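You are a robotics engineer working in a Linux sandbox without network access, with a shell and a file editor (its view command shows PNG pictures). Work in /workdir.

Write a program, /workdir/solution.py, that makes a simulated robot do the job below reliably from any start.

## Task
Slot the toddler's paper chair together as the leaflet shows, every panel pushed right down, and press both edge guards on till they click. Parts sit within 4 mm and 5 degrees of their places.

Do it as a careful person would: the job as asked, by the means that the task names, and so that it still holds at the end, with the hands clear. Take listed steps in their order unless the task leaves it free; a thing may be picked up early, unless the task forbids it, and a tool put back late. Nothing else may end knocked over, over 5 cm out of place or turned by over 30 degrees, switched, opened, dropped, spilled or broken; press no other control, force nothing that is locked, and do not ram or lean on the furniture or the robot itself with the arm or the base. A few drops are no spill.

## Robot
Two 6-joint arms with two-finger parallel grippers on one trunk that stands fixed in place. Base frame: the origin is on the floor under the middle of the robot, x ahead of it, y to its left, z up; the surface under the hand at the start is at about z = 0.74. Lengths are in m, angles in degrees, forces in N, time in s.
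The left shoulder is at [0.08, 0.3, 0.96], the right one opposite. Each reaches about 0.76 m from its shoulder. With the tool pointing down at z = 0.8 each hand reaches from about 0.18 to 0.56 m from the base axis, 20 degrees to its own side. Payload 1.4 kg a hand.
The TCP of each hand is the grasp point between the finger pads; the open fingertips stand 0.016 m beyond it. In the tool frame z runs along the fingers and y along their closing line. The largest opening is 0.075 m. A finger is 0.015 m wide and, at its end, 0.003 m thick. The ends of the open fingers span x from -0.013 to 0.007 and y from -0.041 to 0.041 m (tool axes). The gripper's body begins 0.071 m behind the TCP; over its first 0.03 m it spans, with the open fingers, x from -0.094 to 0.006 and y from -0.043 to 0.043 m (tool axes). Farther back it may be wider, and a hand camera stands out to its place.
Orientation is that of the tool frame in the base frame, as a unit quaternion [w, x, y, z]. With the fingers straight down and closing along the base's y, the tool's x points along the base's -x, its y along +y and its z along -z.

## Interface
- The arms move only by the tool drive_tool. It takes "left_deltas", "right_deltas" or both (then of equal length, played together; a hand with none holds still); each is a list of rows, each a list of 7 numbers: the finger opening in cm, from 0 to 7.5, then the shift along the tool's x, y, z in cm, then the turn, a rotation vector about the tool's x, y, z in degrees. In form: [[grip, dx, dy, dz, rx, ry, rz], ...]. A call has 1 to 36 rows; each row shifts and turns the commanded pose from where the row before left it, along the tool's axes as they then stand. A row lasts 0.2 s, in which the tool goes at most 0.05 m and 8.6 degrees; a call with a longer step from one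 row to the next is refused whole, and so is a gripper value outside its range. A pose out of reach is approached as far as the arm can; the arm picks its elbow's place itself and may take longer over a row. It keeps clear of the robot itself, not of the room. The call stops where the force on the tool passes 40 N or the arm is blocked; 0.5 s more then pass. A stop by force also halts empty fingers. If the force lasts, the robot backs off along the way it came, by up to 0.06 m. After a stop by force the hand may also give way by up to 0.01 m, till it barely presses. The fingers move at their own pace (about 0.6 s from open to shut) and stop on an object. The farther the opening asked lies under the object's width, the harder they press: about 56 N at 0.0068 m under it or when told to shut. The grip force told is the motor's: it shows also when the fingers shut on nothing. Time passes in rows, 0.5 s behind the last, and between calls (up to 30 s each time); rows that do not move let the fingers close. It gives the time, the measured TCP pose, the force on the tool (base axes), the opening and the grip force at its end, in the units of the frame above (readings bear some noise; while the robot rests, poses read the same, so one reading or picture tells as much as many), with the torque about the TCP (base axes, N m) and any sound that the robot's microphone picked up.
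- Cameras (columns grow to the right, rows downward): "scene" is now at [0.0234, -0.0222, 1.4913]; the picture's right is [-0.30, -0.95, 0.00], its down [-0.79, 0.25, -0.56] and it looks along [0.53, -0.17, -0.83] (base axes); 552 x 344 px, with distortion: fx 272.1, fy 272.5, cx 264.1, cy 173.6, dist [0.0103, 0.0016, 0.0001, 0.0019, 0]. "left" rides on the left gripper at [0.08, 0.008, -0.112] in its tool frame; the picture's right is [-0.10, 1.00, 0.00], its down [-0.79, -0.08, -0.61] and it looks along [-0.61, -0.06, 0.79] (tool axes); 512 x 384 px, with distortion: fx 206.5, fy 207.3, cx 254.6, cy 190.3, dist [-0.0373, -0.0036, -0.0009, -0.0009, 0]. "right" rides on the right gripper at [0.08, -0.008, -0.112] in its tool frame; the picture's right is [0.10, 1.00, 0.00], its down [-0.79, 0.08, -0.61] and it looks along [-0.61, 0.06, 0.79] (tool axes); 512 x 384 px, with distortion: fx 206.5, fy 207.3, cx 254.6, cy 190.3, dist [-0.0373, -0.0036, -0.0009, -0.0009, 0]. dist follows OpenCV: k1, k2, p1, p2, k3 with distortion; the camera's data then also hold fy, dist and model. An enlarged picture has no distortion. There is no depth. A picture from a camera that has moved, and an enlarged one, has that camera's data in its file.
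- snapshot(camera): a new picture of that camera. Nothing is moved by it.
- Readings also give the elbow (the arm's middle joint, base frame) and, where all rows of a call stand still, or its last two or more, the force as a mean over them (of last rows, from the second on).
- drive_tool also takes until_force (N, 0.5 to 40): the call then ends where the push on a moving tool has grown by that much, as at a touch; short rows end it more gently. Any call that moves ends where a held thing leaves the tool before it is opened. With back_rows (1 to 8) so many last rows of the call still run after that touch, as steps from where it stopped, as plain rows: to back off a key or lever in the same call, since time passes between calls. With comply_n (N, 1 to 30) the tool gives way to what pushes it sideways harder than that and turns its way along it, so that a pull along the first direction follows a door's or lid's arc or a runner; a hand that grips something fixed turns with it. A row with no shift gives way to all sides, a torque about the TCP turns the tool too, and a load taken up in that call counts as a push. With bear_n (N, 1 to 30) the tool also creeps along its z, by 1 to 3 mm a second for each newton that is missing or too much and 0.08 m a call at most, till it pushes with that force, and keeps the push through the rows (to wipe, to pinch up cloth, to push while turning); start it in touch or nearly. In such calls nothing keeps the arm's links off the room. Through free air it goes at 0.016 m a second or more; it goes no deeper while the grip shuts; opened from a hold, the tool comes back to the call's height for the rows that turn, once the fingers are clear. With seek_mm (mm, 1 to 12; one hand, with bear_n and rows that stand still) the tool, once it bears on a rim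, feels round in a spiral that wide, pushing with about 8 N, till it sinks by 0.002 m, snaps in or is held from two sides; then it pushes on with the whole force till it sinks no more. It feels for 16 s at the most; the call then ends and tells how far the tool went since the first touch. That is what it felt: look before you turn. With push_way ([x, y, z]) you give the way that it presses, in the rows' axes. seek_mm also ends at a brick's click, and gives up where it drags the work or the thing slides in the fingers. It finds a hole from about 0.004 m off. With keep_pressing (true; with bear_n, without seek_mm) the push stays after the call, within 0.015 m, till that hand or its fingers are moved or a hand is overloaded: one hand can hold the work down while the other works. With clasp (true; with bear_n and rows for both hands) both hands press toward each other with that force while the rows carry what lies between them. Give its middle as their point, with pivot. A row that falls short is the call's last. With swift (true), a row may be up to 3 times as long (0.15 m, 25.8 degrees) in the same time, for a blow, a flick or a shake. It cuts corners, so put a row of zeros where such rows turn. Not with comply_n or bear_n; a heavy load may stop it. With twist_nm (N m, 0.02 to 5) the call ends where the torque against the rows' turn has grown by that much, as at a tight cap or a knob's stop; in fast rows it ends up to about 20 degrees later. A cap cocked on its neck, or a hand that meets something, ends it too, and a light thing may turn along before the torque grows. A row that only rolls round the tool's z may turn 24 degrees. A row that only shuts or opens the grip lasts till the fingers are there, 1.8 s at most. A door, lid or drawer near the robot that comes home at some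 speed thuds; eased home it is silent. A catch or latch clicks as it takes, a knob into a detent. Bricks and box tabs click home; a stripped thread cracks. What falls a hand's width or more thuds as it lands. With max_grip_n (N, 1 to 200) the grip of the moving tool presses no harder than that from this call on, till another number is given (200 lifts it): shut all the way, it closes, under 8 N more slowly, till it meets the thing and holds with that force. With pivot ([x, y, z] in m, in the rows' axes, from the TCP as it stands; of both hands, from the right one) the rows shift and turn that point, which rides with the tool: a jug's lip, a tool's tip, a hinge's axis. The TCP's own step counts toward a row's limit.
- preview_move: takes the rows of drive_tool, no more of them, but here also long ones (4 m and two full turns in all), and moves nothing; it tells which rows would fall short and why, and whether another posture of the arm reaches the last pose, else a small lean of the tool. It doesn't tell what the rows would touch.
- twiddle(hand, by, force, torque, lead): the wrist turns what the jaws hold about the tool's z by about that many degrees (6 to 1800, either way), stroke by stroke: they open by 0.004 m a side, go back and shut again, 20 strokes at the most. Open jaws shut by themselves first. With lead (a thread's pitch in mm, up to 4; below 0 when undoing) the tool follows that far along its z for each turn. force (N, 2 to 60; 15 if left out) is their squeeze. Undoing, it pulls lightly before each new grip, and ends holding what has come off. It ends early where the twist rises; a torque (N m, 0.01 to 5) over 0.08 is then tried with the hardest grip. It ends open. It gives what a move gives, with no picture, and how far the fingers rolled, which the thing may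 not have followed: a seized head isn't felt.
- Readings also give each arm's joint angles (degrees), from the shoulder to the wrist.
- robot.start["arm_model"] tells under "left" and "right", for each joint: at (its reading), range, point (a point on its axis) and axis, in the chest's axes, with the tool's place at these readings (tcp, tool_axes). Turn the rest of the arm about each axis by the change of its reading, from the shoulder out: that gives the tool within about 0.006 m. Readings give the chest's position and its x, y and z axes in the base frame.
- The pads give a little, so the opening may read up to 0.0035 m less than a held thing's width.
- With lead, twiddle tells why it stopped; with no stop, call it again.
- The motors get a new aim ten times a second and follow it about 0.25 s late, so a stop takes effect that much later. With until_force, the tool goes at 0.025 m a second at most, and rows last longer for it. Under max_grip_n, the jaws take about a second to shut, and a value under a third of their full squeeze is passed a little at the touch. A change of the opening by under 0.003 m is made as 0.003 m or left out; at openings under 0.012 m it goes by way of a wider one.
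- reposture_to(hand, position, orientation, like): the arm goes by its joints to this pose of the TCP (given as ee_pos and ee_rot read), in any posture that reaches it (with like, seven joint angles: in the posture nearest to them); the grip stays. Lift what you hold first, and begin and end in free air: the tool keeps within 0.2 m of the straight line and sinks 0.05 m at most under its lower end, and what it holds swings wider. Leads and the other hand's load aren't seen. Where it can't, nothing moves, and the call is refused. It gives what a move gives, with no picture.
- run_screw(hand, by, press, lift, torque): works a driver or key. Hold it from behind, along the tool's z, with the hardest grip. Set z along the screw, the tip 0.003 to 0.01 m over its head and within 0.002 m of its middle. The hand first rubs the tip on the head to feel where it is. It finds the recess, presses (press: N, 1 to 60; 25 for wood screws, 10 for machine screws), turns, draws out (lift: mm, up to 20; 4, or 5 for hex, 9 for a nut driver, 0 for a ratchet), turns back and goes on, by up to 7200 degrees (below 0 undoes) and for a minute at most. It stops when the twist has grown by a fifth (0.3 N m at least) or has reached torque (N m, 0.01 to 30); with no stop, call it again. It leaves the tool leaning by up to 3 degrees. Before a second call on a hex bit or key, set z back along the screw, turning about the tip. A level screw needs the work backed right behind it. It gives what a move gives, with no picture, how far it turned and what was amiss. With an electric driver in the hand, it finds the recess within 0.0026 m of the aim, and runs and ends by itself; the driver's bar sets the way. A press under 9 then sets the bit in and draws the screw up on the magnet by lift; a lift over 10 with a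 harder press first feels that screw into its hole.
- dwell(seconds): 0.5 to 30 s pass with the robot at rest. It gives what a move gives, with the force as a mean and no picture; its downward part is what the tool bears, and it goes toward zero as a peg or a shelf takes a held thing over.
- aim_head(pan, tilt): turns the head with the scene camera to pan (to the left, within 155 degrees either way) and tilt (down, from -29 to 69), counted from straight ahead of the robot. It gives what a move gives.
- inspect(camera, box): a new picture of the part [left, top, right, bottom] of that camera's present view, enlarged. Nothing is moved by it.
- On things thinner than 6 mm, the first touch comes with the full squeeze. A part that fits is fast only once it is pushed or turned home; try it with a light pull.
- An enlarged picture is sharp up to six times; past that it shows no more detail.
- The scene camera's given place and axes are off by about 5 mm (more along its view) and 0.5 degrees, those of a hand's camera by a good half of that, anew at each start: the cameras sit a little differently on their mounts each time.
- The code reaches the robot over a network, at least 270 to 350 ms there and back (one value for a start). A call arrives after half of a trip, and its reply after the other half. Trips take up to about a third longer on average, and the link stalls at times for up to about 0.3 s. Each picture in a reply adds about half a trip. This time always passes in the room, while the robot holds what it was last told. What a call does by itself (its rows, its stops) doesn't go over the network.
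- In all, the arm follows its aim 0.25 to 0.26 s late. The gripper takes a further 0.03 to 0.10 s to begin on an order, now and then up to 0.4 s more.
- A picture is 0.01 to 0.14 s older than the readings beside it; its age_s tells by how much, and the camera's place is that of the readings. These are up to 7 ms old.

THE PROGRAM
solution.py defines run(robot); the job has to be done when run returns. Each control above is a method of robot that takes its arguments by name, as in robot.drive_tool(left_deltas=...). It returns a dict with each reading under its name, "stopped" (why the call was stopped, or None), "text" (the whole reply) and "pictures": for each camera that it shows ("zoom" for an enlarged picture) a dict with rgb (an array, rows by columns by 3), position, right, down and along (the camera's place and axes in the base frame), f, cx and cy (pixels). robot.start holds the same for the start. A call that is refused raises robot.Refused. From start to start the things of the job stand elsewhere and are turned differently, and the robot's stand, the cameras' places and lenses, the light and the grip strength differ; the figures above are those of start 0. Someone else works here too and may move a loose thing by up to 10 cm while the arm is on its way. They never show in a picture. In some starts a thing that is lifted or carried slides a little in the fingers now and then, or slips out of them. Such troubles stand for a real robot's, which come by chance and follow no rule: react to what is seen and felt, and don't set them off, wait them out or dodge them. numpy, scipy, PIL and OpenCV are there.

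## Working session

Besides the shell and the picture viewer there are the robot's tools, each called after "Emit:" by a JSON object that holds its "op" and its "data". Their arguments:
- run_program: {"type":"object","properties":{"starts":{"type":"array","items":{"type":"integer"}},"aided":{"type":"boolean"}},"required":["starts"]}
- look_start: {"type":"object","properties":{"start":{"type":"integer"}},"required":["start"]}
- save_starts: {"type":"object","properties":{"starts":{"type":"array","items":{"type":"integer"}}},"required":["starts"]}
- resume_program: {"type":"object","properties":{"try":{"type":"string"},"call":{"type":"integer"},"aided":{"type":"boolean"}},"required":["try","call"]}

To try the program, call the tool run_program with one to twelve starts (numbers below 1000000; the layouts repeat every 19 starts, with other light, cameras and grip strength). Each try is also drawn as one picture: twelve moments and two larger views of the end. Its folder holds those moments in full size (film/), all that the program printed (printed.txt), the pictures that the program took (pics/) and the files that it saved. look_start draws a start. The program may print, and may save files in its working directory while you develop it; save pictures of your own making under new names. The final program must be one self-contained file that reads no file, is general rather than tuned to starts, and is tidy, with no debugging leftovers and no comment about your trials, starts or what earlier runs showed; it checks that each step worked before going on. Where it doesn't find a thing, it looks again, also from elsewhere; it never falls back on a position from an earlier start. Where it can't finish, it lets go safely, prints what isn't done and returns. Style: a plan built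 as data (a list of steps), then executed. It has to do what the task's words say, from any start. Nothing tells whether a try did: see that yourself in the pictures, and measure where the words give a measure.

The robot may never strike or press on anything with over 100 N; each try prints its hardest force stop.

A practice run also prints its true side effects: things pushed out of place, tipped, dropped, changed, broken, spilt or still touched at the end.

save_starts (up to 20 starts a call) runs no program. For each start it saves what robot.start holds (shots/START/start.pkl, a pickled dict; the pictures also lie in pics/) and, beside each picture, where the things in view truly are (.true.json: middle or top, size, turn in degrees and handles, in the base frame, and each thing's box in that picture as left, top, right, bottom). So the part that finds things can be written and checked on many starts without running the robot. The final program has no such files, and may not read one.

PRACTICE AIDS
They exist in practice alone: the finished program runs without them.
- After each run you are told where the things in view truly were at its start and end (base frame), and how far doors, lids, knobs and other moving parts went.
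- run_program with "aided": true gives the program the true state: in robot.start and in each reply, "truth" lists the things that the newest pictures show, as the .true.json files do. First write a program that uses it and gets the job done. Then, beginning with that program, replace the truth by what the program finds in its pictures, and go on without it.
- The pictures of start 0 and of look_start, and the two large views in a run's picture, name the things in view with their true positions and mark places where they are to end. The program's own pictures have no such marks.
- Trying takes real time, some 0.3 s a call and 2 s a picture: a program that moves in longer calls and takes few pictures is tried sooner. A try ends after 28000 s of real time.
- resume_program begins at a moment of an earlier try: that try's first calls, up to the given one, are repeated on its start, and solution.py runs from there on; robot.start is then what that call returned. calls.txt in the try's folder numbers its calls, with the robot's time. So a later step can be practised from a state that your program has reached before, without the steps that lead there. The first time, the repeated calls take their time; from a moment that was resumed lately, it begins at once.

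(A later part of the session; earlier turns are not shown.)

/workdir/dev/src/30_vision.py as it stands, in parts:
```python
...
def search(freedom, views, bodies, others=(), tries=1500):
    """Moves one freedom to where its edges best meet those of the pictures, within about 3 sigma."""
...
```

View /workdir/pics/m.png

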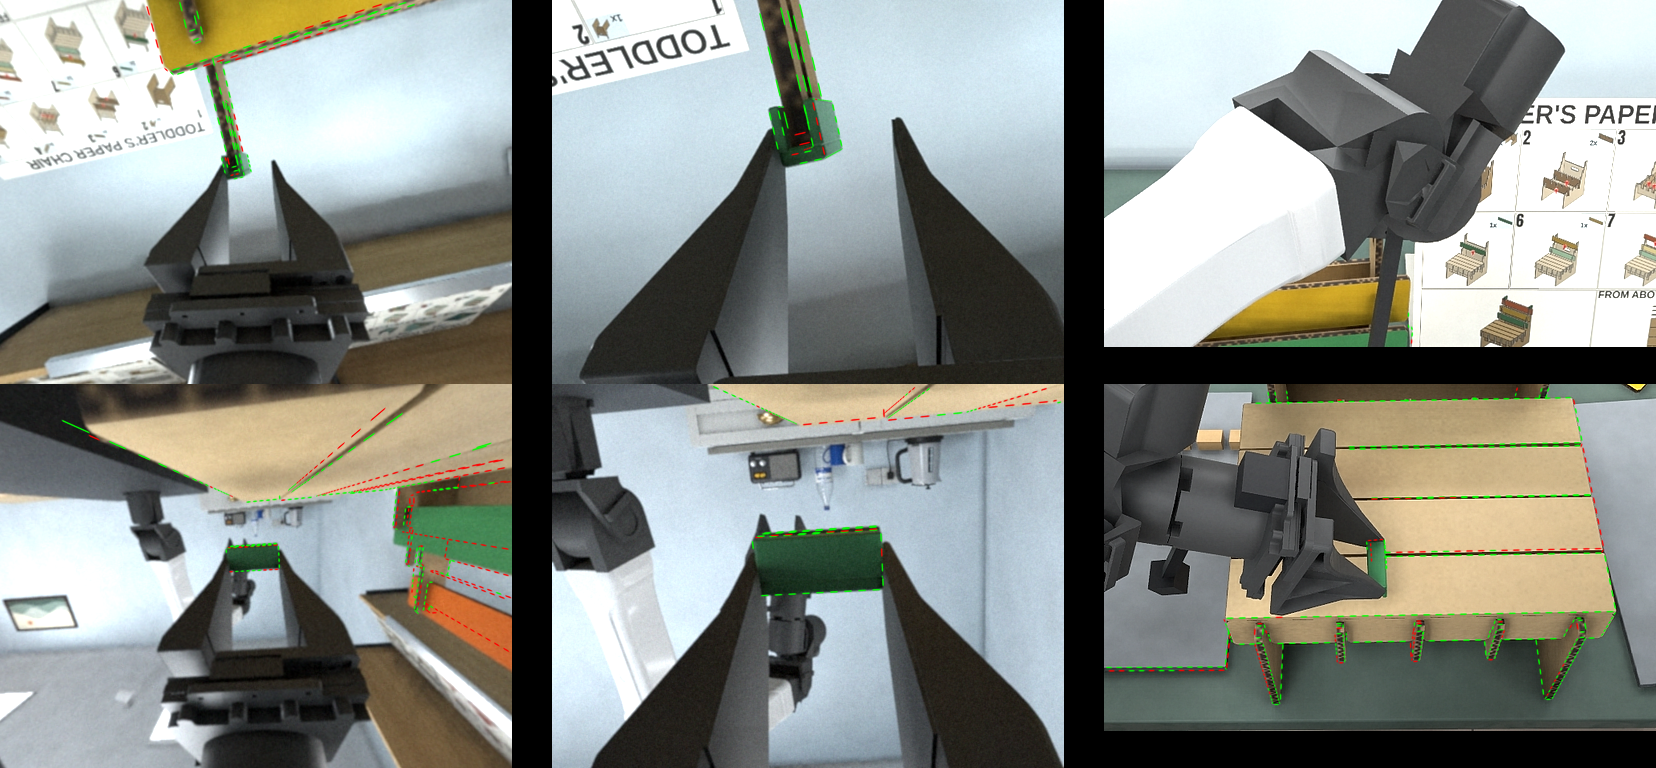

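```bash
cd /workdir/runs
for s in 39 52 41; do echo == $s; sed -n '1,/#### 10/p' 014_start$s/notes.txt | grep -E "lowered|####|heard|where" | sed 's/   lowered//; s/  */ /g' | awk '/####/{if(n>5)print buf; buf=$0; n=0; next}{buf=buf"\n"$0; n++}END{if(n>5)print buf}' | cut -c1-60 | head -42; done | paste - - - | cut -c1-170; sed -n '/^69[3-8] /p' 014_start41/calls.txt; cat ../dev/sim.py
```

```text
== 39	 #### 3 right rib	right rib: the right rib is not where it was
 75 [-0.6 1.6 71.6 0.6 -0.1 0. ]	 56 [ 0.9 0.3 58.3 0.1 -0.1 0.1]	 40 [ 0.3 -0. 38.6 -0.2 -0. 0. ]
 21 [-0.9 -3. 28.2 -0.7 -0.2 -0.2]	 40 [-0.5 -0.3 40.8 -0. 0.1 0.1]	 21 [ 0.5 -0.8 23.1 -0.5 -0.3 0.1]
 -1 [ 0.7 0.4 1.7 -0.4 -0.4 -0.2]	== 52	 #### 7 channel
 52 [ 0.3 0.1 50.7 -0. 0.2 0.3]	 33 [ 0.5 -0.7 31.6 0. -0.1 -0.2]	 27 [-0.3 0.1 28.3 -0.2 -0.1 -0.2]
 15 [ 1. 0.6 19.6 -0.1 -0.3 0.4]	 27 [-1. -1. 27.3 -0.2 0.1 -0.1]	 15 [ 0.6 -0.2 17.6 -0.1 -0.2 0. ]
 #### 9 channel	 52 [-0.8 -1.2 52.5 0. -0.1 -0.2]	 33 [ 0.8 -0.1 33.5 -0. -0.3 0.1]
 27 [ 1. -0.4 28.2 -0.2 -0.1 -0.1]	 15 [ 2.3 -1.7 25.4 -0.6 -0.5 -0.1]	 27 [-0.6 -0.4 32.1 -0.3 0.1 0. ]
 15 [ 2.3 -2.7 23.7 -1. -0.8 0.2]	 27 [ 3.3 0.5 28. -0.1 0.1 0.2]	 15 [ 3.5 0.6 18.3 -0.3 -0.2 0.2]
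== 41	 #### 8 channel	 52 [-1.3 1.2 52.3 -0.1 -0.1 -0.3]
 33 [ 2.1 -1.5 40.8 -0.6 -0.5 -0.3]	 52 [-1.4 -1. 51.8 0.2 0.2 0.3]	 33 [-0.4 -0.1 29.4 0.4 0.2 -0. ]
 27 [-0.1 0.8 27. 0.1 0.1 -0. ]	 15 [ 1.9 0.9 18.7 -0.4 -0.3 0.1]	
693 1016.1 s drive_tool
694 1018.1 s drive_tool
695 1021.0 s drive_tool
696 1024.6 s drive_tool
697 1028.8 s drive_tool
698 1030.7 s drive_tool
"""kinematic mock, no vision"""
from dv import *
import dv
class Mock:
    class Refused(Exception): pass
    def __init__(s,n):
        s.start=pickle.load(open(f'/workdir/shots/{n}/start.pkl','rb')); s.n=n
        s.truth=json.load(open(f'/workdir/shots/{n}/pics/000_scene.true.json'))['things']
        s.r=dict(s.start,text='',stopped=None); s.clock=0; s.told=dict(left=1,right=1); s.calls=0; s.width=lambda h:0
        s.T={h:pose(Rotation.from_quat([*s.r[h+'_ee_rot'][1:],s.r[h+'_ee_rot'][0]]).as_matrix(),s.r[h+'_ee_pos']) for h in('left','right')}
    def drive_tool(s,left_deltas=(),right_deltas=(),**k):
        s.r=dict(s.r); s.clock+=.85+.2*max(len(left_deltas),len(right_deltas)); s.calls+=1
        for h,rows in(('left',left_deltas),('right',right_deltas)):
            assert len(rows)<=36
            for r in rows:
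                assert np.linalg.norm(r[1:4])<=5 and np.linalg.norm(r[4:])<=8.6 and 0<=r[0]<=7.5,r
                if 'until_force' in k: s.clock+=max(0,np.linalg.norm(r[1:4])/2.5-.2)
                s.T[h]=s.T[h]@pose(np.radians(r[4:]),np.array(r[1:4])/100); s.r[h+'_opening']=r[0]/100 or (s.width(h) if s.told[h] else s.r[h+'_opening']); s.told[h]=r[0]
            q=Rotation.from_matrix(s.T[h][:3,:3]).as_quat(); s.r[h+'_ee_pos']=s.T[h][:3,3].copy(); s.r[h+'_ee_rot']=[q[3],*q[:3]]
        return s.r
    def __getattr__(s,n): return lambda **k:s.r
def survey(c):
    if c.beyond: return
    g=lambda n:[t for t in c.robot.truth if n in t['name']]
    c.frame.T=tpose(g('frame')[0],90,.74); b=dict(min(g('bar'),key=lambda t:t['centre'][1])); b['yaw']=(b['yaw']+90)%180-90
    M=tpose(b,0,.74)@shift([0,.119,0])@inverse(c.stand.T)
    for m in c.group(c.stand): m.T=M@m.T
    for t in g('channel'):
        t=dict(t); t['yaw']=(t['yaw']+90)%180-90; c.things.append(Body('channel',CHANNEL,tpose(t)@pose(X*t['tilt']*DEG*(-1 if t['centre'][1]>c.frame.T[1,3]-.3 else 1))))
    for t in g('guard'): c.things.append(Body('guard',GUARD,tpose(t,90)@pose(X*t['tilt']*DEG*np.random.default_rng(int(t['yaw'])+200).choice([-1,1])),'green'))
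    c.beyond=c.unknown_ground()
def observe(c,hand,*a,**k):
    c.robot.clock+=1.5
    hand.offsets.learn(hand.joints(),hand.read(),spread(1,.2)); return []
def patch():
    Cell.survey=survey; Cell.observe=observe; dv.agreement=lambda *a:(1,100); dv.match=lambda *a:1; dv.find_guards=lambda c:c.waiting("guard")
def new(n):
    patch(); m=Mock(n); c=Cell(m)
    def width(h):
        T=m.T[h]; o=[b for b in c.things if b.shape not in(FRAME,STAND)]
        b=min(o,key=lambda b:clearance(T[None,None,:3,3],np.zeros(1),[b])[0]); y=abs(inverse(b.T)[:3,:3]@T[:3,1])
        return np.ptp(b.shape.hull,axis=0)[y.argmax()]-.001
    m.width=width; c.begin(); return c
def prefill(cell,slats=0):
    chans=sorted([b for b in cell.things if b.shape is CHANNEL],key=lambda b:-b.T[1,3])
    plan=[(cell.named(n),in_chair(x,0,109,90)) for n,x in(('rear bar',BAR_X[1]),('front bar',BAR_X[0]))]
    plan+=[(cell.named(n),in_chair(-33.5,y,119)) for n,y in zip(('right rib','middle rib','left rib'),RIB_Y)]
    plan+=[(b,in_chair(x,0,133.5,90)) for b,x in zip(chans,CHANNEL_X[::-1])]
    plan+=[(cell.named(n+' slat'),in_chair(x,0,f+10,-90)) for n,x,f in zip(('green','yellow','red'),SLAT_X,SLAT_FOOT)][:slats]
    for p,T in plan: p.T=cell.frame.T@T; p.on=cell.frame
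def why(hand,T,opening,obs):
    q,room=hand.offsets.reading(T); P,j=hand.offsets.true(q); balls=hand_balls(opening); balls[balls[:,2]>-.03,3]-=.008
    links,radii=hand.arm.link_balls(j); rid=carried(P,balls)
    own=np.linalg.norm(rid[:,::3,None]-links[:,None,:7],axis=3)-balls[::3,3,None]-radii[:7]
    o=[(b.name,k,round(c*1e3)) for b in obs for k,c in (('h',clearance(rid,balls[:,3],[b])[0]),('l',clearance(links,radii,[b])[0])) if c<.015]
    print('q',(q[0]/DEG).round(),'room',room.round(),'own',round(own.min()*1e3+10),np.unravel_index(own.argmin(),own.shape)[1:],o)
```

```bash
cd /workdir; ls dev dev/src; wc -l dev/src/*
```

```text
dev:
a.py
build.py
calib.py
devwrap.py
dv.py
e2.py
e3.py
e4.py
e5.py
ed.py
geo.py
lib0.py
mock.py
mont.py
reach.py
rect.py
sim.py
src
t1.py
t10.py
t11.py
t12.py
t13.py
t14.py
t15.py
t16.py
t17.py
t18.py
t19.py
t2.py
t20.py
t3.py
t4.py
t5.py
t6.py
t7.py
t8.py
t9.py
x1.py
x2.py
x3.py
x4.py
x5.py
x6.py

dev/src:
10_base.py
20_shapes.py
30_vision.py
40_arm.py
50_hand.py
60_cell.py
70_panels.py
75_slats.py
80_guards.py
85_frame.py
90_run.py
   71 dev/src/10_base.py
  128 dev/src/20_shapes.py
  317 dev/src/30_vision.py
  150 dev/src/40_arm.py
  264 dev/src/50_hand.py
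  212 dev/src/60_cell.py
  254 dev/src/70_panels.py
  106 dev/src/75_slats.py
  242 dev/src/80_guards.py
   86 dev/src/85_frame.py
   41 dev/src/90_run.py
 1871 total
```

```bash
cd /workdir/dev; cat src/10_base.py src/20_shapes.py
```

```text
"""Slots the toddler's paper chair together and presses its two edge guards on.

Every part is found by fitting its outline to pictures of the head and hand cameras.
The same fit tells where a hand and what it holds truly are, and steers them.
"""
import collections
import itertools

import cv2
import numpy as np
from scipy.spatial.transform import Rotation

cv2.setNumThreads(1)

MM = 0.001
DEG = np.pi / 180
X, Y, Z = np.eye(3)


# ---------------------------------------------------------------- poses

def pose(turn=None, at=None):
    """A 4 x 4 pose from a rotation (matrix or vector) and a position."""
    T = np.eye(4)
    if turn is not None:
        turn = np.asarray(turn, float)
        T[:3, :3] = turn if turn.ndim == 2 else cv2.Rodrigues(turn)[0]
    if at is not None:
        T[:3, 3] = at
    return T


def shift(at):
    return pose(None, at)


def inverse(T):
    return pose(T[:3, :3].T, -T[:3, :3].T @ T[:3, 3])


def apply(T, points):
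    return np.asarray(points) @ T[:3, :3].T + T[:3, 3]


def turn_of(T):
    return Rotation.from_matrix(T[:3, :3]).as_rotvec()


def twist(A, B):
    """Shift and turn that lead from pose A to pose B, in the axes of A."""
    D = inverse(A) @ B
    return np.r_[D[:3, 3], turn_of(D)]


def moved(T, step):
    return T @ pose(step[3:], step[:3])


def heading(T):
    return np.arctan2(T[1, 0], T[0, 0])


def unit(v):
    return v / np.maximum(np.linalg.norm(v, axis=-1, keepdims=True), 1e-12)


def spread(shift_mm, turn_deg):
    """Standard deviations of a pose, each given once or per axis."""
    return np.r_[np.broadcast_to(shift_mm, 3) * MM, np.broadcast_to(turn_deg, 3) * DEG]


# ---------------------------------------------------------------- shapes (given in mm)

class Shape:
    """Solid boxes, and short pieces of the edges that a camera may see."""

    def __init__(self, boxes, edges=(), piece=9.0, skin=4.0):
        self.skin = skin * MM  # how deep within the boxes an edge may lie
        self.boxes = np.array(boxes, float).reshape(-1, 3, 2).transpose(0, 2, 1) * MM
        self.hull = np.array([self.boxes[:, 0].min(0), self.boxes[:, 1].max(0)])
        self.corners = np.array(list(itertools.product(*self.hull.T)))
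        random, sizes = np.random.default_rng(0), self.boxes[:, 1] - self.boxes[:, 0]
        which = random.choice(len(sizes), 48, p=sizes.prod(1) / sizes.prod(1).sum())
        self.inside = self.boxes[which, 0] + sizes[which] * random.uniform(0.1, 0.9, (48, 3))
        lines = [np.linspace(a, b, int((b - a) / 0.018) + 2) for a, b in self.hull.T + [2 * MM, -2 * MM]]
        self.balls = np.array([(*p, 2 * MM) for p in itertools.product(*lines)
                               if any(v in (line[0], line[-1]) for v, line in zip(p, lines))])
        pieces = []
        for a, b, face1, face2 in edges:
            count = max(1, round(np.linalg.norm(b - a) / piece))
            pieces += [(a + (b - a) * (k + 0.5) / count, 0.42 * (b - a) / count, face1, face2) for k in range(count)]
        pieces = np.array(pieces, float).reshape(-1, 4, 3)
        self.middle, self.half, self.faces = pieces[:, 0] * MM, pieces[:, 1] * MM, pieces[:, 2:]


def slotted(x0, x1, z, slots=()):
    """The corners of a level rim; each slot is (middle, width, height of its end)."""
    rim = [(x0, z)]
    for x, width, end in slots:
        rim += [(x - width / 2, z), (x - width / 2, end), (x + width / 2, end), (x + width / 2, z)]
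    return rim + [(x1, z)]


def board(top, bottom, middle=0.0, axes=(X, Y, Z), thick=6.0, chamfer=3.0, rims=None):
    """Boxes and edges of a board cut along two rims; rims limits its edges to a range of heights."""
    along, across, up = axes
    boxes, edges, outline = [], [], []
    cuts = sorted({x for x, _ in top + bottom})
    for a, b in zip(cuts, cuts[1:]):
        low, high = ([z for x, z in rim if x <= a][-1] for rim in (bottom, top))
        ends = [along * a + across * (middle - thick / 2) + up * low, along * b + across * (middle + thick / 2) + up * high]
        boxes.append(np.sort(ends, axis=0).T)
    corners = np.array(top + bottom[::-1], float)
    for before, corner, after in zip(np.roll(corners, 1, 0), corners, np.roll(corners, -1, 0)):
        into, out = unit(corner - before), unit(after - corner)
        convex = into[0] * out[1] < into[1] * out[0]
        outline += [corner - chamfer * into, corner + chamfer * out] if convex and chamfer else [corner]
    points = np.array(outline) @ [along, up] + across * middle
    ways = unit(np.roll(outline, -1, 0) - outline)
    normals = np.c_[-ways[:, 1], ways[:, 0]] @ [along, up]
    side = across * thick / 2
    for k, (a, b) in enumerate(zip(points, np.roll(points, -1, 0))):
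        if rims and max(a @ up, b @ up) > rims:
            continue
        edges.append((a - side, a + side, normals[k - 1], normals[k]))
        if np.linalg.norm(b - a) > 4.5:
            edges += [(a + s * side, b + s * side, normals[k], s * across) for s in (-1, 1)]
    return boxes, edges


def block(x, y, z):
    return board(slotted(*x, z[1]), slotted(*x, z[0]), sum(y) / 2, thick=y[1] - y[0], chamfer=0)


def joined(*pieces, **options):
    return Shape([b for boxes, _ in pieces for b in boxes], [e for _, edges in pieces for e in edges], **options)


SEAT = 154.0
SIDE_Y = 120.0
BAR_X = (-108.5, 41.5)
RIB_Y = (-60.0, 0.0, 60.0)
CHANNEL_X = (-108.5, -58.5, -8.5, 41.5)
SLAT_X = (83.5, 105.5, 127.5)
SLAT_FOOT = (186.0, 240.0, 294.0)
POST_TOP = 344.0
PLATE = 9.0


def frame_shape():
    notch = SEAT - 25
    top = slotted(-148.5, 69.5, SEAT, [(-129.5, 8, notch), (BAR_X[0], 8, SEAT - 45), (-83.5, 16, notch),
                                       (-33.5, 16, notch), (16.5, 16, notch), (BAR_X[1], 8, SEAT - 45),
                                       (62.5, 8, notch)])
    for x0, x1, z, x, foot in zip((69.5, 92.5, 114.5), (92.5, 114.5, 148.5), (214, 268, POST_TOP), SLAT_X, SLAT_FOOT):
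        top += slotted(x0, x1, z, [(x, 8, foot)])
    sides = [board(top, slotted(-148.5, 148.5, 0), y) for y in (-SIDE_Y, SIDE_Y)]
    back = board(slotted(-117, 117, BACK_TOP), slotted(-117, 117, 0), BACK_X, (Y, X, Z), chamfer=0)
    return joined(*sides, back)


def channel_shape():
    foot = slotted(-146, 146, -26.5, [(x, 8, -4.5) for x in range(-120, 121, 60)])
    legs = [board(slotted(-146, 146, 26.5), foot, y, rims=20) for y in (-21, 21)]
    top = block((-146, 146), (-24, 24), (20.5, 26.5))
    upper = [e for e in top[1] if min(e[0][2], e[1][2]) > 26]
    ends = [(np.array([x, y, -23.5]), np.array([x, y, 26.5]), np.sign(x) * X, np.sign(abs(y) - 21) * np.sign(y) * Y)
            for x in (-146, 146) for y in (-24, -18, 18, 24)]
    return joined(*legs, (top[0], upper + ends))


def guard_shape():
    profile = board(slotted(-6.3, 6.3, 8.3), slotted(-6.3, 6.3, -8.3, [(0, 7.4, 5.5)]), 0, (Y, X, Z), 35.6, 0)
    return joined(profile, piece=4.0, skin=0.1)


BACK_X, BACK_TOP = 143.5, 260.0
FRAME = frame_shape()
BAR = joined(board(slotted(-146, 146, 45, [(x, 8, 10) for x in RIB_Y]),
                   slotted(-146, 146, -45, [(x, 8, 0) for x in (-SIDE_Y, SIDE_Y)])))
RIB = joined(board(slotted(-108, 108, 35, [(-96, 8, 10), (-50, 16, 10), (0, 16, 10), (50, 16, 10), (96, 8, 10)]),
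                   slotted(-108, 108, -35, [(x, 8, 0) for x in (-75, 75)])))
SLAT = joined(board(slotted(-146, 146, 26), slotted(-146, 146, -26, [(x, 8, -10) for x in (-SIDE_Y, SIDE_Y)])))
CHANNEL = channel_shape()
GUARD = guard_shape()
STAND = joined(block((-155, 155), (-140, 140), (0, PLATE)),
               *(block((x - 8, x + 8), (-135, 135), (PLATE, 25)) for x in (-12, 84)))


class Body:
    """A thing at a pose; on is the body that it is slotted into, or the hand that holds it."""

    def __init__(self, name, shape, T, colour="brown", on=None):
        self.name, self.shape, self.T, self.colour, self.on = name, shape, T, colour, on

    def corners(self):
        return apply(self.T, self.shape.corners)
```

```bash
cd /workdir/dev; cat src/30_vision.py
```

```text
# ---------------------------------------------------------------- fitting outlines to pictures

DIRECTIONS = 12
COLOURS = {  # log red / green, log green / blue, and how far each may be off
    "brown": (0.17, 0.28, 0.11, 0.14), "red": (0.58, 0.62, 0.22, 0.3), "yellow": (0.2, 1.0, 0.18, 0.35),
    "green": (-0.5, 0.37, 0.2, 0.2), "grey": (0.0, -0.03, 0.07, 0.1), "table": (-0.12, 0.07, 0.08, 0.1)}


def camera_pose(picture):
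    axes = np.array([picture["right"], picture["down"], picture["along"]]).T
    return pose(Rotation.from_matrix(axes).as_matrix(), picture["position"])


class View:
    """An undistorted picture, its camera's pose and the bodies that may hide something in it."""

    def __init__(self, picture, T, covers=()):
        self.T, self.covers = T, list(covers)
        self.f, self.centre = picture["f"], np.array([picture["cx"], picture["cy"]])
        self.rgb = picture["rgb"]
        if "dist" in picture:
            lens = np.array([[self.f, 0, picture["cx"]], [0, picture["fy"], picture["cy"]], [0, 0, 1]])
            even = lens.copy()
            even[1, 1] = self.f
            self.rgb = cv2.undistort(self.rgb, lens, np.array(picture["dist"]), None, even)
        self.size = np.array(self.rgb.shape[1::-1])
        self.tones = cv2.GaussianBlur(np.log(self.rgb.astype(np.float32) + 12), (0, 0), 0.8)
        self.maps = {}

    def project(self, points):
        local = (points - self.T[:3, 3]) @ self.T[:3, :3]
        return self.f * local[..., :2] / np.maximum(local[..., 2:], 0.01) + self.centre

    def rays(self, pixels):
        return np.c_[(np.reshape(pixels, (-1, 2)) - self.centre) / self.f, np.ones(np.size(pixels) // 2)] @ self.T[:3, :3].T

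    def on_level(self, pixels, z):
        rays = self.rays(pixels)
        return self.T[:3, 3] + rays * (z - self.T[2, 3]) / rays[:, 2:]

    def box_round(self, points, most):
        """The part of the picture that shows these points, enlarged at most so many times."""
        pixels = self.project(points)
        half = self.size / 2 * np.clip(((np.ptp(pixels, axis=0) + 12) / self.size).max(), 1 / most, 1)
        middle = ((pixels.max(0) + pixels.min(0)) / 2).clip(half, self.size - half)
        return np.r_[middle - half, middle + half].astype(int).tolist()

    def holds(self, pixels, margin=3):
        return ((pixels > margin) & (pixels < self.size - 1 - margin)).all(-1)

    def colour_map(self, colour):
        if colour not in self.maps:
            warm, pale, warm_off, pale_off = COLOURS[colour]
            r, g, b = cv2.split(self.tones)
            self.maps[colour] = np.exp(-0.5 * (((r - g - warm) / warm_off) ** 2 + ((g - b - pale) / pale_off) ** 2) ** 2)
        return self.maps[colour]

    def at(self, layer, points):
        pixels = np.clip(self.project(points) + 0.5, 0, self.size - 1).astype(int)
        return layer[pixels[..., 1], pixels[..., 0]]

    def colour_at(self, colour, points):
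        return self.at(self.colour_map(colour), points)

    def edge_maps(self, blur):
        """For each direction, how strongly the picture shows an edge that runs that way."""
        if 0 not in self.maps:
            gx, gy = (cv2.Sobel(self.tones, cv2.CV_32F, *d, scale=1 / 8) for d in ((1, 0), (0, 1)))
            layers = []
            for angle in np.arange(DIRECTIONS) * np.pi / DIRECTIONS:
                c, s = np.cos(angle), np.sin(angle)
                line = cv2.warpAffine(np.outer(np.arange(9) == 4, np.ones(9)).astype(np.float32),
                                      cv2.getRotationMatrix2D((4, 4), -angle / DEG, 1), (9, 9))
                step = cv2.filter2D(cv2.addWeighted(gy, c, gx, -s, 0), -1, line / line.sum())
                step = np.sqrt(cv2.transform(step * step, np.ones((1, 3))))
                layers.append(step * step / (step * step + 0.04 ** 2))
            layers = np.array(layers)
            self.maps[0] = layers - 0.7 * layers.mean(0)
        if blur not in self.maps:
            self.maps[blur] = np.array([np.pad(cv2.GaussianBlur(m, (0, 0), blur)[1:-1, 1:-1], 1) for m in self.maps[0]])
        return self.maps[blur]

    def profiles(self, pixels, halves, reach):
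        """Edge strength across each piece of edge, in half pixels from -reach to reach."""
        normals = unit(halves) @ [[0, 1], [-1, 0]]
        steps = np.arange(-reach - 1.5, reach + 1.6, 0.5)
        grid = (pixels[:, None, None] + normals[:, None, None] * steps[:, None, None]
                + halves[:, None, None] * np.linspace(-1, 1, 7)[:, None])
        grid = grid.reshape(len(pixels), -1, 2).astype(np.float32)
        strips = cv2.remap(self.tones, grid, None, cv2.INTER_LINEAR, borderMode=cv2.BORDER_REPLICATE)
        strips = strips.reshape(len(pixels), len(steps), 7, 3)
        tone = np.concatenate([strips.mean(2), 1.5 * strips[..., 0].std(2)[..., None]], axis=2)
        return normals, np.linalg.norm(tone[:, 4:] - tone[:, :-4], axis=2) / 2


class Freedom:
    """Bodies and cameras that may have moved together, about a pivot pose, by about sigma."""

    def __init__(self, members, pivot, sigma):
        self.members, self.pivot, self.sigma = list(members), pose(turn_of(pivot), pivot[:3, 3]), sigma
        self.gone, self.home = np.zeros(6), self.pivot

    def move_to(self, pivot):
        self.move(twist(self.pivot, pivot))
        self.gone = twist(self.home, self.pivot)

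    def move(self, step):
        motion = moved(self.pivot, step) @ inverse(self.pivot)
        for member in self.members:
            member.T = motion @ member.T
        self.pivot = moved(self.pivot, step)
        self.gone += step

    def sign(self, body, view):
        return (body in self.members) - (view in self.members)


def hidden(points, eye, bodies):
    """Which points have a box of one of the bodies between them and the eye."""
    result = np.zeros(len(points), bool)

    def crosses(start, ray, length, boxes):
        near, far = np.full((len(start), len(boxes)), body.shape.skin), length[:, None]
        for k in range(3):
            a, b = ((boxes[:, end, k] - start[:, k, None]) / ray[:, k, None] for end in (0, 1))
            near, far = np.maximum(near, np.minimum(a, b)), np.minimum(far, np.maximum(a, b))
        return (near < far).any(1)

    for body in bodies:
        local = inverse(body.T)
        start = apply(local, points)
        ray = apply(local, eye) - start
        length = np.linalg.norm(ray, axis=1)
        ray = ray / length[:, None] + 1e-9
        near = np.flatnonzero(~result & crosses(start, ray, length, body.shape.hull[None]))
        result[near] = crosses(start[near], ray[near], length[near], body.shape.boxes + [[0.2 * MM], [-0.2 * MM]])
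    return result


def seen_edges(view, body, bodies, margin=3):
    """Indices of the body's pieces of edge that the view should show."""
    shape, eye = body.shape, view.T[:3, 3]
    points = apply(body.T, shape.middle)
    pixels = view.project(points)
    toward = unit(apply(inverse(body.T), eye) - shape.middle)
    facing = (shape.faces * toward[:, None]).sum(2).max(1) > 0.02
    ahead = (points - eye) @ view.T[:3, 2] > 0.03
    long = np.linalg.norm(view.project(apply(body.T, shape.middle + shape.half)) - pixels, axis=1) > 0.7
    index = np.flatnonzero(facing & ahead & long & view.holds(pixels, margin))
    return index[~hidden(points[index], eye, list(bodies) + view.covers)]


def edge_score(view, points, angles, blur):
    """Mean edge strength under candidate sets of points (candidates, points, 3)."""
    pixels = np.clip(view.project(points) + 0.5, 0, view.size - 1).astype(int)
    layer = np.round(angles * DIRECTIONS / np.pi).astype(int) % DIRECTIONS
    return view.edge_maps(blur)[layer, pixels[..., 1], pixels[..., 0]].mean(-1)


def search(freedom, views, bodies, others=(), tries=1500):
    """Moves one freedom to where its edges best meet those of the pictures, within about 3 sigma."""
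    random = np.random.default_rng(0)
    groups = []
    for view in views:
        parts = [(freedom.sign(b, view), b, seen_edges(view, b, [*bodies, *others]))
                 for b in bodies if freedom.sign(b, view)]
        if sum(len(index) for *_, index in parts) < 12:
            continue
        points = np.vstack([apply(b.T, b.shape.middle[index]) for _, b, index in parts])
        tips = np.vstack([apply(b.T, (b.shape.middle + b.shape.half)[index]) for _, b, index in parts])
        way = view.project(tips) - view.project(points)
        angles = np.arctan2(way[:, 1], way[:, 0]) % np.pi
        alike = np.cos(2 * (angles[:, None] - angles[None, ::4])) > 0.8
        rarity = 1 / np.sqrt(1 + alike.sum(1))
        pick = random.choice(len(points), min(220, len(points)), replace=False, p=rarity / rarity.sum())
        groups.append((view, parts[0][0], apply(inverse(freedom.pivot), points[pick]), angles[pick]))
    if not groups:
        return

    def score(steps, blur):
        turns = Rotation.from_rotvec(steps[:, 3:]).as_matrix()
        total = -0.004 * (((steps + freedom.gone) / freedom.sigma) ** 2).sum(1)
        for view, sign, points, angles in groups:
            if sign > 0:
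                points = points @ turns.transpose(0, 2, 1) + steps[:, None, :3]
            else:
                points = (points - steps[:, None, :3]) @ turns
            total += edge_score(view, apply(freedom.pivot, points), angles, blur) * min(1, len(angles) / 120)
        return total

    steps = random.normal(size=(tries, 6)) * freedom.sigma - freedom.gone
    steps[0] = 0
    for blur, keep, scatter in ((4, 60, 0.4), (4, 40, 0.25), (2, 25, 0.15), (2, 15, 0.08), (1, 8, 0.04)):
        best = steps[np.argsort(-score(steps, blur))[:keep]]
        children = best[random.integers(keep, size=tries // 3)]
        mixed = (best[random.integers(keep, size=len(children))] - best[random.integers(keep, size=len(children))])
        steps = np.vstack([best, children + random.normal(size=children.shape) * freedom.sigma * scatter * 0.5
                           + mixed * random.random((len(children), 1)) * 0.6])
    freedom.move(steps[score(steps, 1).argmax()])


def refine(freedoms, views, bodies, others=(), reaches=(5, 4, 3, 2, 2, 2)):
    """Least squares on the nearest edges. Returns the freedoms' covariances."""
    sigma = np.concatenate([f.sigma for f in freedoms])
    everything = [*bodies, *others]
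    for k, reach in enumerate(reaches):
        if k in (0, 3):
            seen = [(view, body, seen_edges(view, body, everything)) for view in views for body in bodies
                    if any(f.sign(body, view) for f in freedoms)]
        normal = np.diag(sigma ** -2.0)
        right = -np.concatenate([f.gone for f in freedoms]) / sigma ** 2
        for view, body, index in seen:
            if not len(index):
                continue
            points, normals, offsets, weights = edge_offsets(view, body, index, reach)
            local = (points - view.T[:3, 3]) @ view.T[:3, :3]
            slope = np.c_[normals, -(normals * local[:, :2]).sum(1) / local[:, 2]] * view.f / local[:, 2:]
            slope = slope @ view.T[:3, :3].T
            rows = np.hstack([f.sign(body, view) * np.hstack([slope @ f.pivot[:3, :3], np.cross(
                points - f.pivot[:3, 3], slope) @ f.pivot[:3, :3]]) for f in freedoms])
            weights = weights / (1 + (offsets / (0.35 * reach)) ** 2) / 1.2 ** 2
            normal += rows.T @ (rows * weights[:, None])
            right += rows.T @ (offsets * weights)
        step = np.linalg.solve(normal, right)
        for k, freedom in enumerate(freedoms):
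            freedom.move(step[6 * k:6 * k + 6])
    return np.sqrt(np.diag(np.linalg.inv(normal))).reshape(-1, 6)


def edge_offsets(view, body, index, reach):
    """For pieces of edge: where they are, their normals in the picture, how far off the picture's edge is, its weight."""
    points = apply(body.T, body.shape.middle[index])
    pixels = view.project(points)
    halves = view.project(apply(body.T, (body.shape.middle + body.shape.half)[index])) - pixels
    normals, strength = view.profiles(pixels, halves, reach)
    before, here, after = strength[:, :-2], strength[:, 1:-1], strength[:, 2:]
    steps = np.arange(-reach, reach + 0.1, 0.5)
    clear = here ** 2 / (here ** 2 + 0.04 ** 2) * ((here > before) & (here >= after) & (here > 0.015))
    rows, best = np.arange(len(index)), (clear * np.sqrt(here) * np.exp(-(steps / reach) ** 2)).argmax(1)
    before, here, after = before[rows, best], here[rows, best], after[rows, best]
    offsets = steps[best] + 0.25 * (after - before) / np.maximum(2 * here - before - after, 1e-6) * (clear[rows, best] > 0)
    return points, normals, offsets, clear[rows, best]


def agreement(views, bodies, others):
    """The share of the bodies' visible edges that the pictures show in their place, and their number."""
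    hits = []
    for view, body in itertools.product(views, bodies):
        index = seen_edges(view, body, [body, *(b for b in others if b is not body)])
        if len(index):
            _, _, offsets, weights = edge_offsets(view, body, index, 3)
            hits += list((abs(offsets) < 1.1) & (weights > 0.25))
    return (np.mean(hits) if hits else 0.0), len(hits)


def match(freedom, views, bodies, others, widths, enough):
    """Fits one freedom, searching ever more widely till enough of the edges agree. Returns their share.

    A wider search has to do clearly better to be believed.
    """
    best, sigma = None, freedom.sigma
    for width in widths:
        freedom.move_to(freedom.home)
        freedom.sigma = sigma * width
        if width >= 1:
            search(freedom, views, bodies, others, int(1500 * width))
        refine([freedom], views, bodies, others, (3, 2, 2))
        share, count = agreement(views, bodies, [*bodies, *others])
        if best is None or share > best[0] + 0.05 + 3 / max(count, 1):
            best = share, freedom.pivot, freedom.sigma
        if best[0] >= enough:
            break
    freedom.move_to(best[1])
    freedom.sigma = best[2]
    return best[0]


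def sweep(view, bodies, xs, ys, yaws, others=(), count=4, plain=None):
    """The best distinct poses of the first body, with the rest riding on it, among upright ones on a grid.

    plain gives points on it that should all look equally bright.
    """
    home = [b.T for b in bodies]
    rides = [inverse(home[0]) @ T for T in home]
    places = np.array(list(itertools.product(xs, ys, [home[0][2, 3]])))
    middle = places.mean(0)
    random, scores = np.random.default_rng(0), []
    for yaw in yaws:
        for body, ride in zip(bodies, rides):
            body.T = pose(Z * yaw, middle) @ ride
        seen = [(b, seen_edges(view, b, bodies, margin=-1000)) for b in bodies]
        points = np.vstack([apply(b.T, b.shape.middle[index]) for b, index in seen])
        way = view.project(np.vstack([apply(b.T, (b.shape.middle + b.shape.half)[index]) for b, index in seen]))
        way -= view.project(points)
        pick = random.permutation(len(points))[:160]
        offsets = (places - middle)[:, None]
        colour = np.mean([view.colour_at(b.colour, apply(b.T, b.shape.inside[:max(8, 48 // len(bodies))]) + offsets).mean(1)
                          for b in bodies], axis=0)
        score, likely = 0.3 * colour, colour > 0.5 * colour.max()
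        score[likely] += edge_score(view, points[pick] + offsets[likely], np.arctan2(*way[pick].T[::-1]), 2)
        if plain is not None:
            score[likely] -= view.at(view.tones[..., 1], apply(bodies[0].T, plain) + offsets[likely]).std(1)
        scores.append(score)
    for body, T in zip(bodies, home):
        body.T = T
    found = []
    for k in np.argsort(-np.ravel(scores))[:4000]:
        T = pose(Z * yaws[k // len(places)], places[k % len(places)])
        inside = apply(T, bodies[0].shape.inside)[None]
        distinct = all((abs(twist(T, other)[[0, 1, 5]]) > [0.06, 0.018, 0.15]).any() for other in found)
        if distinct and clearance(inside, np.zeros(inside.shape[1]), others)[0] > 0:
            found.append(T)
            if len(found) == count:
                break
    return found
```

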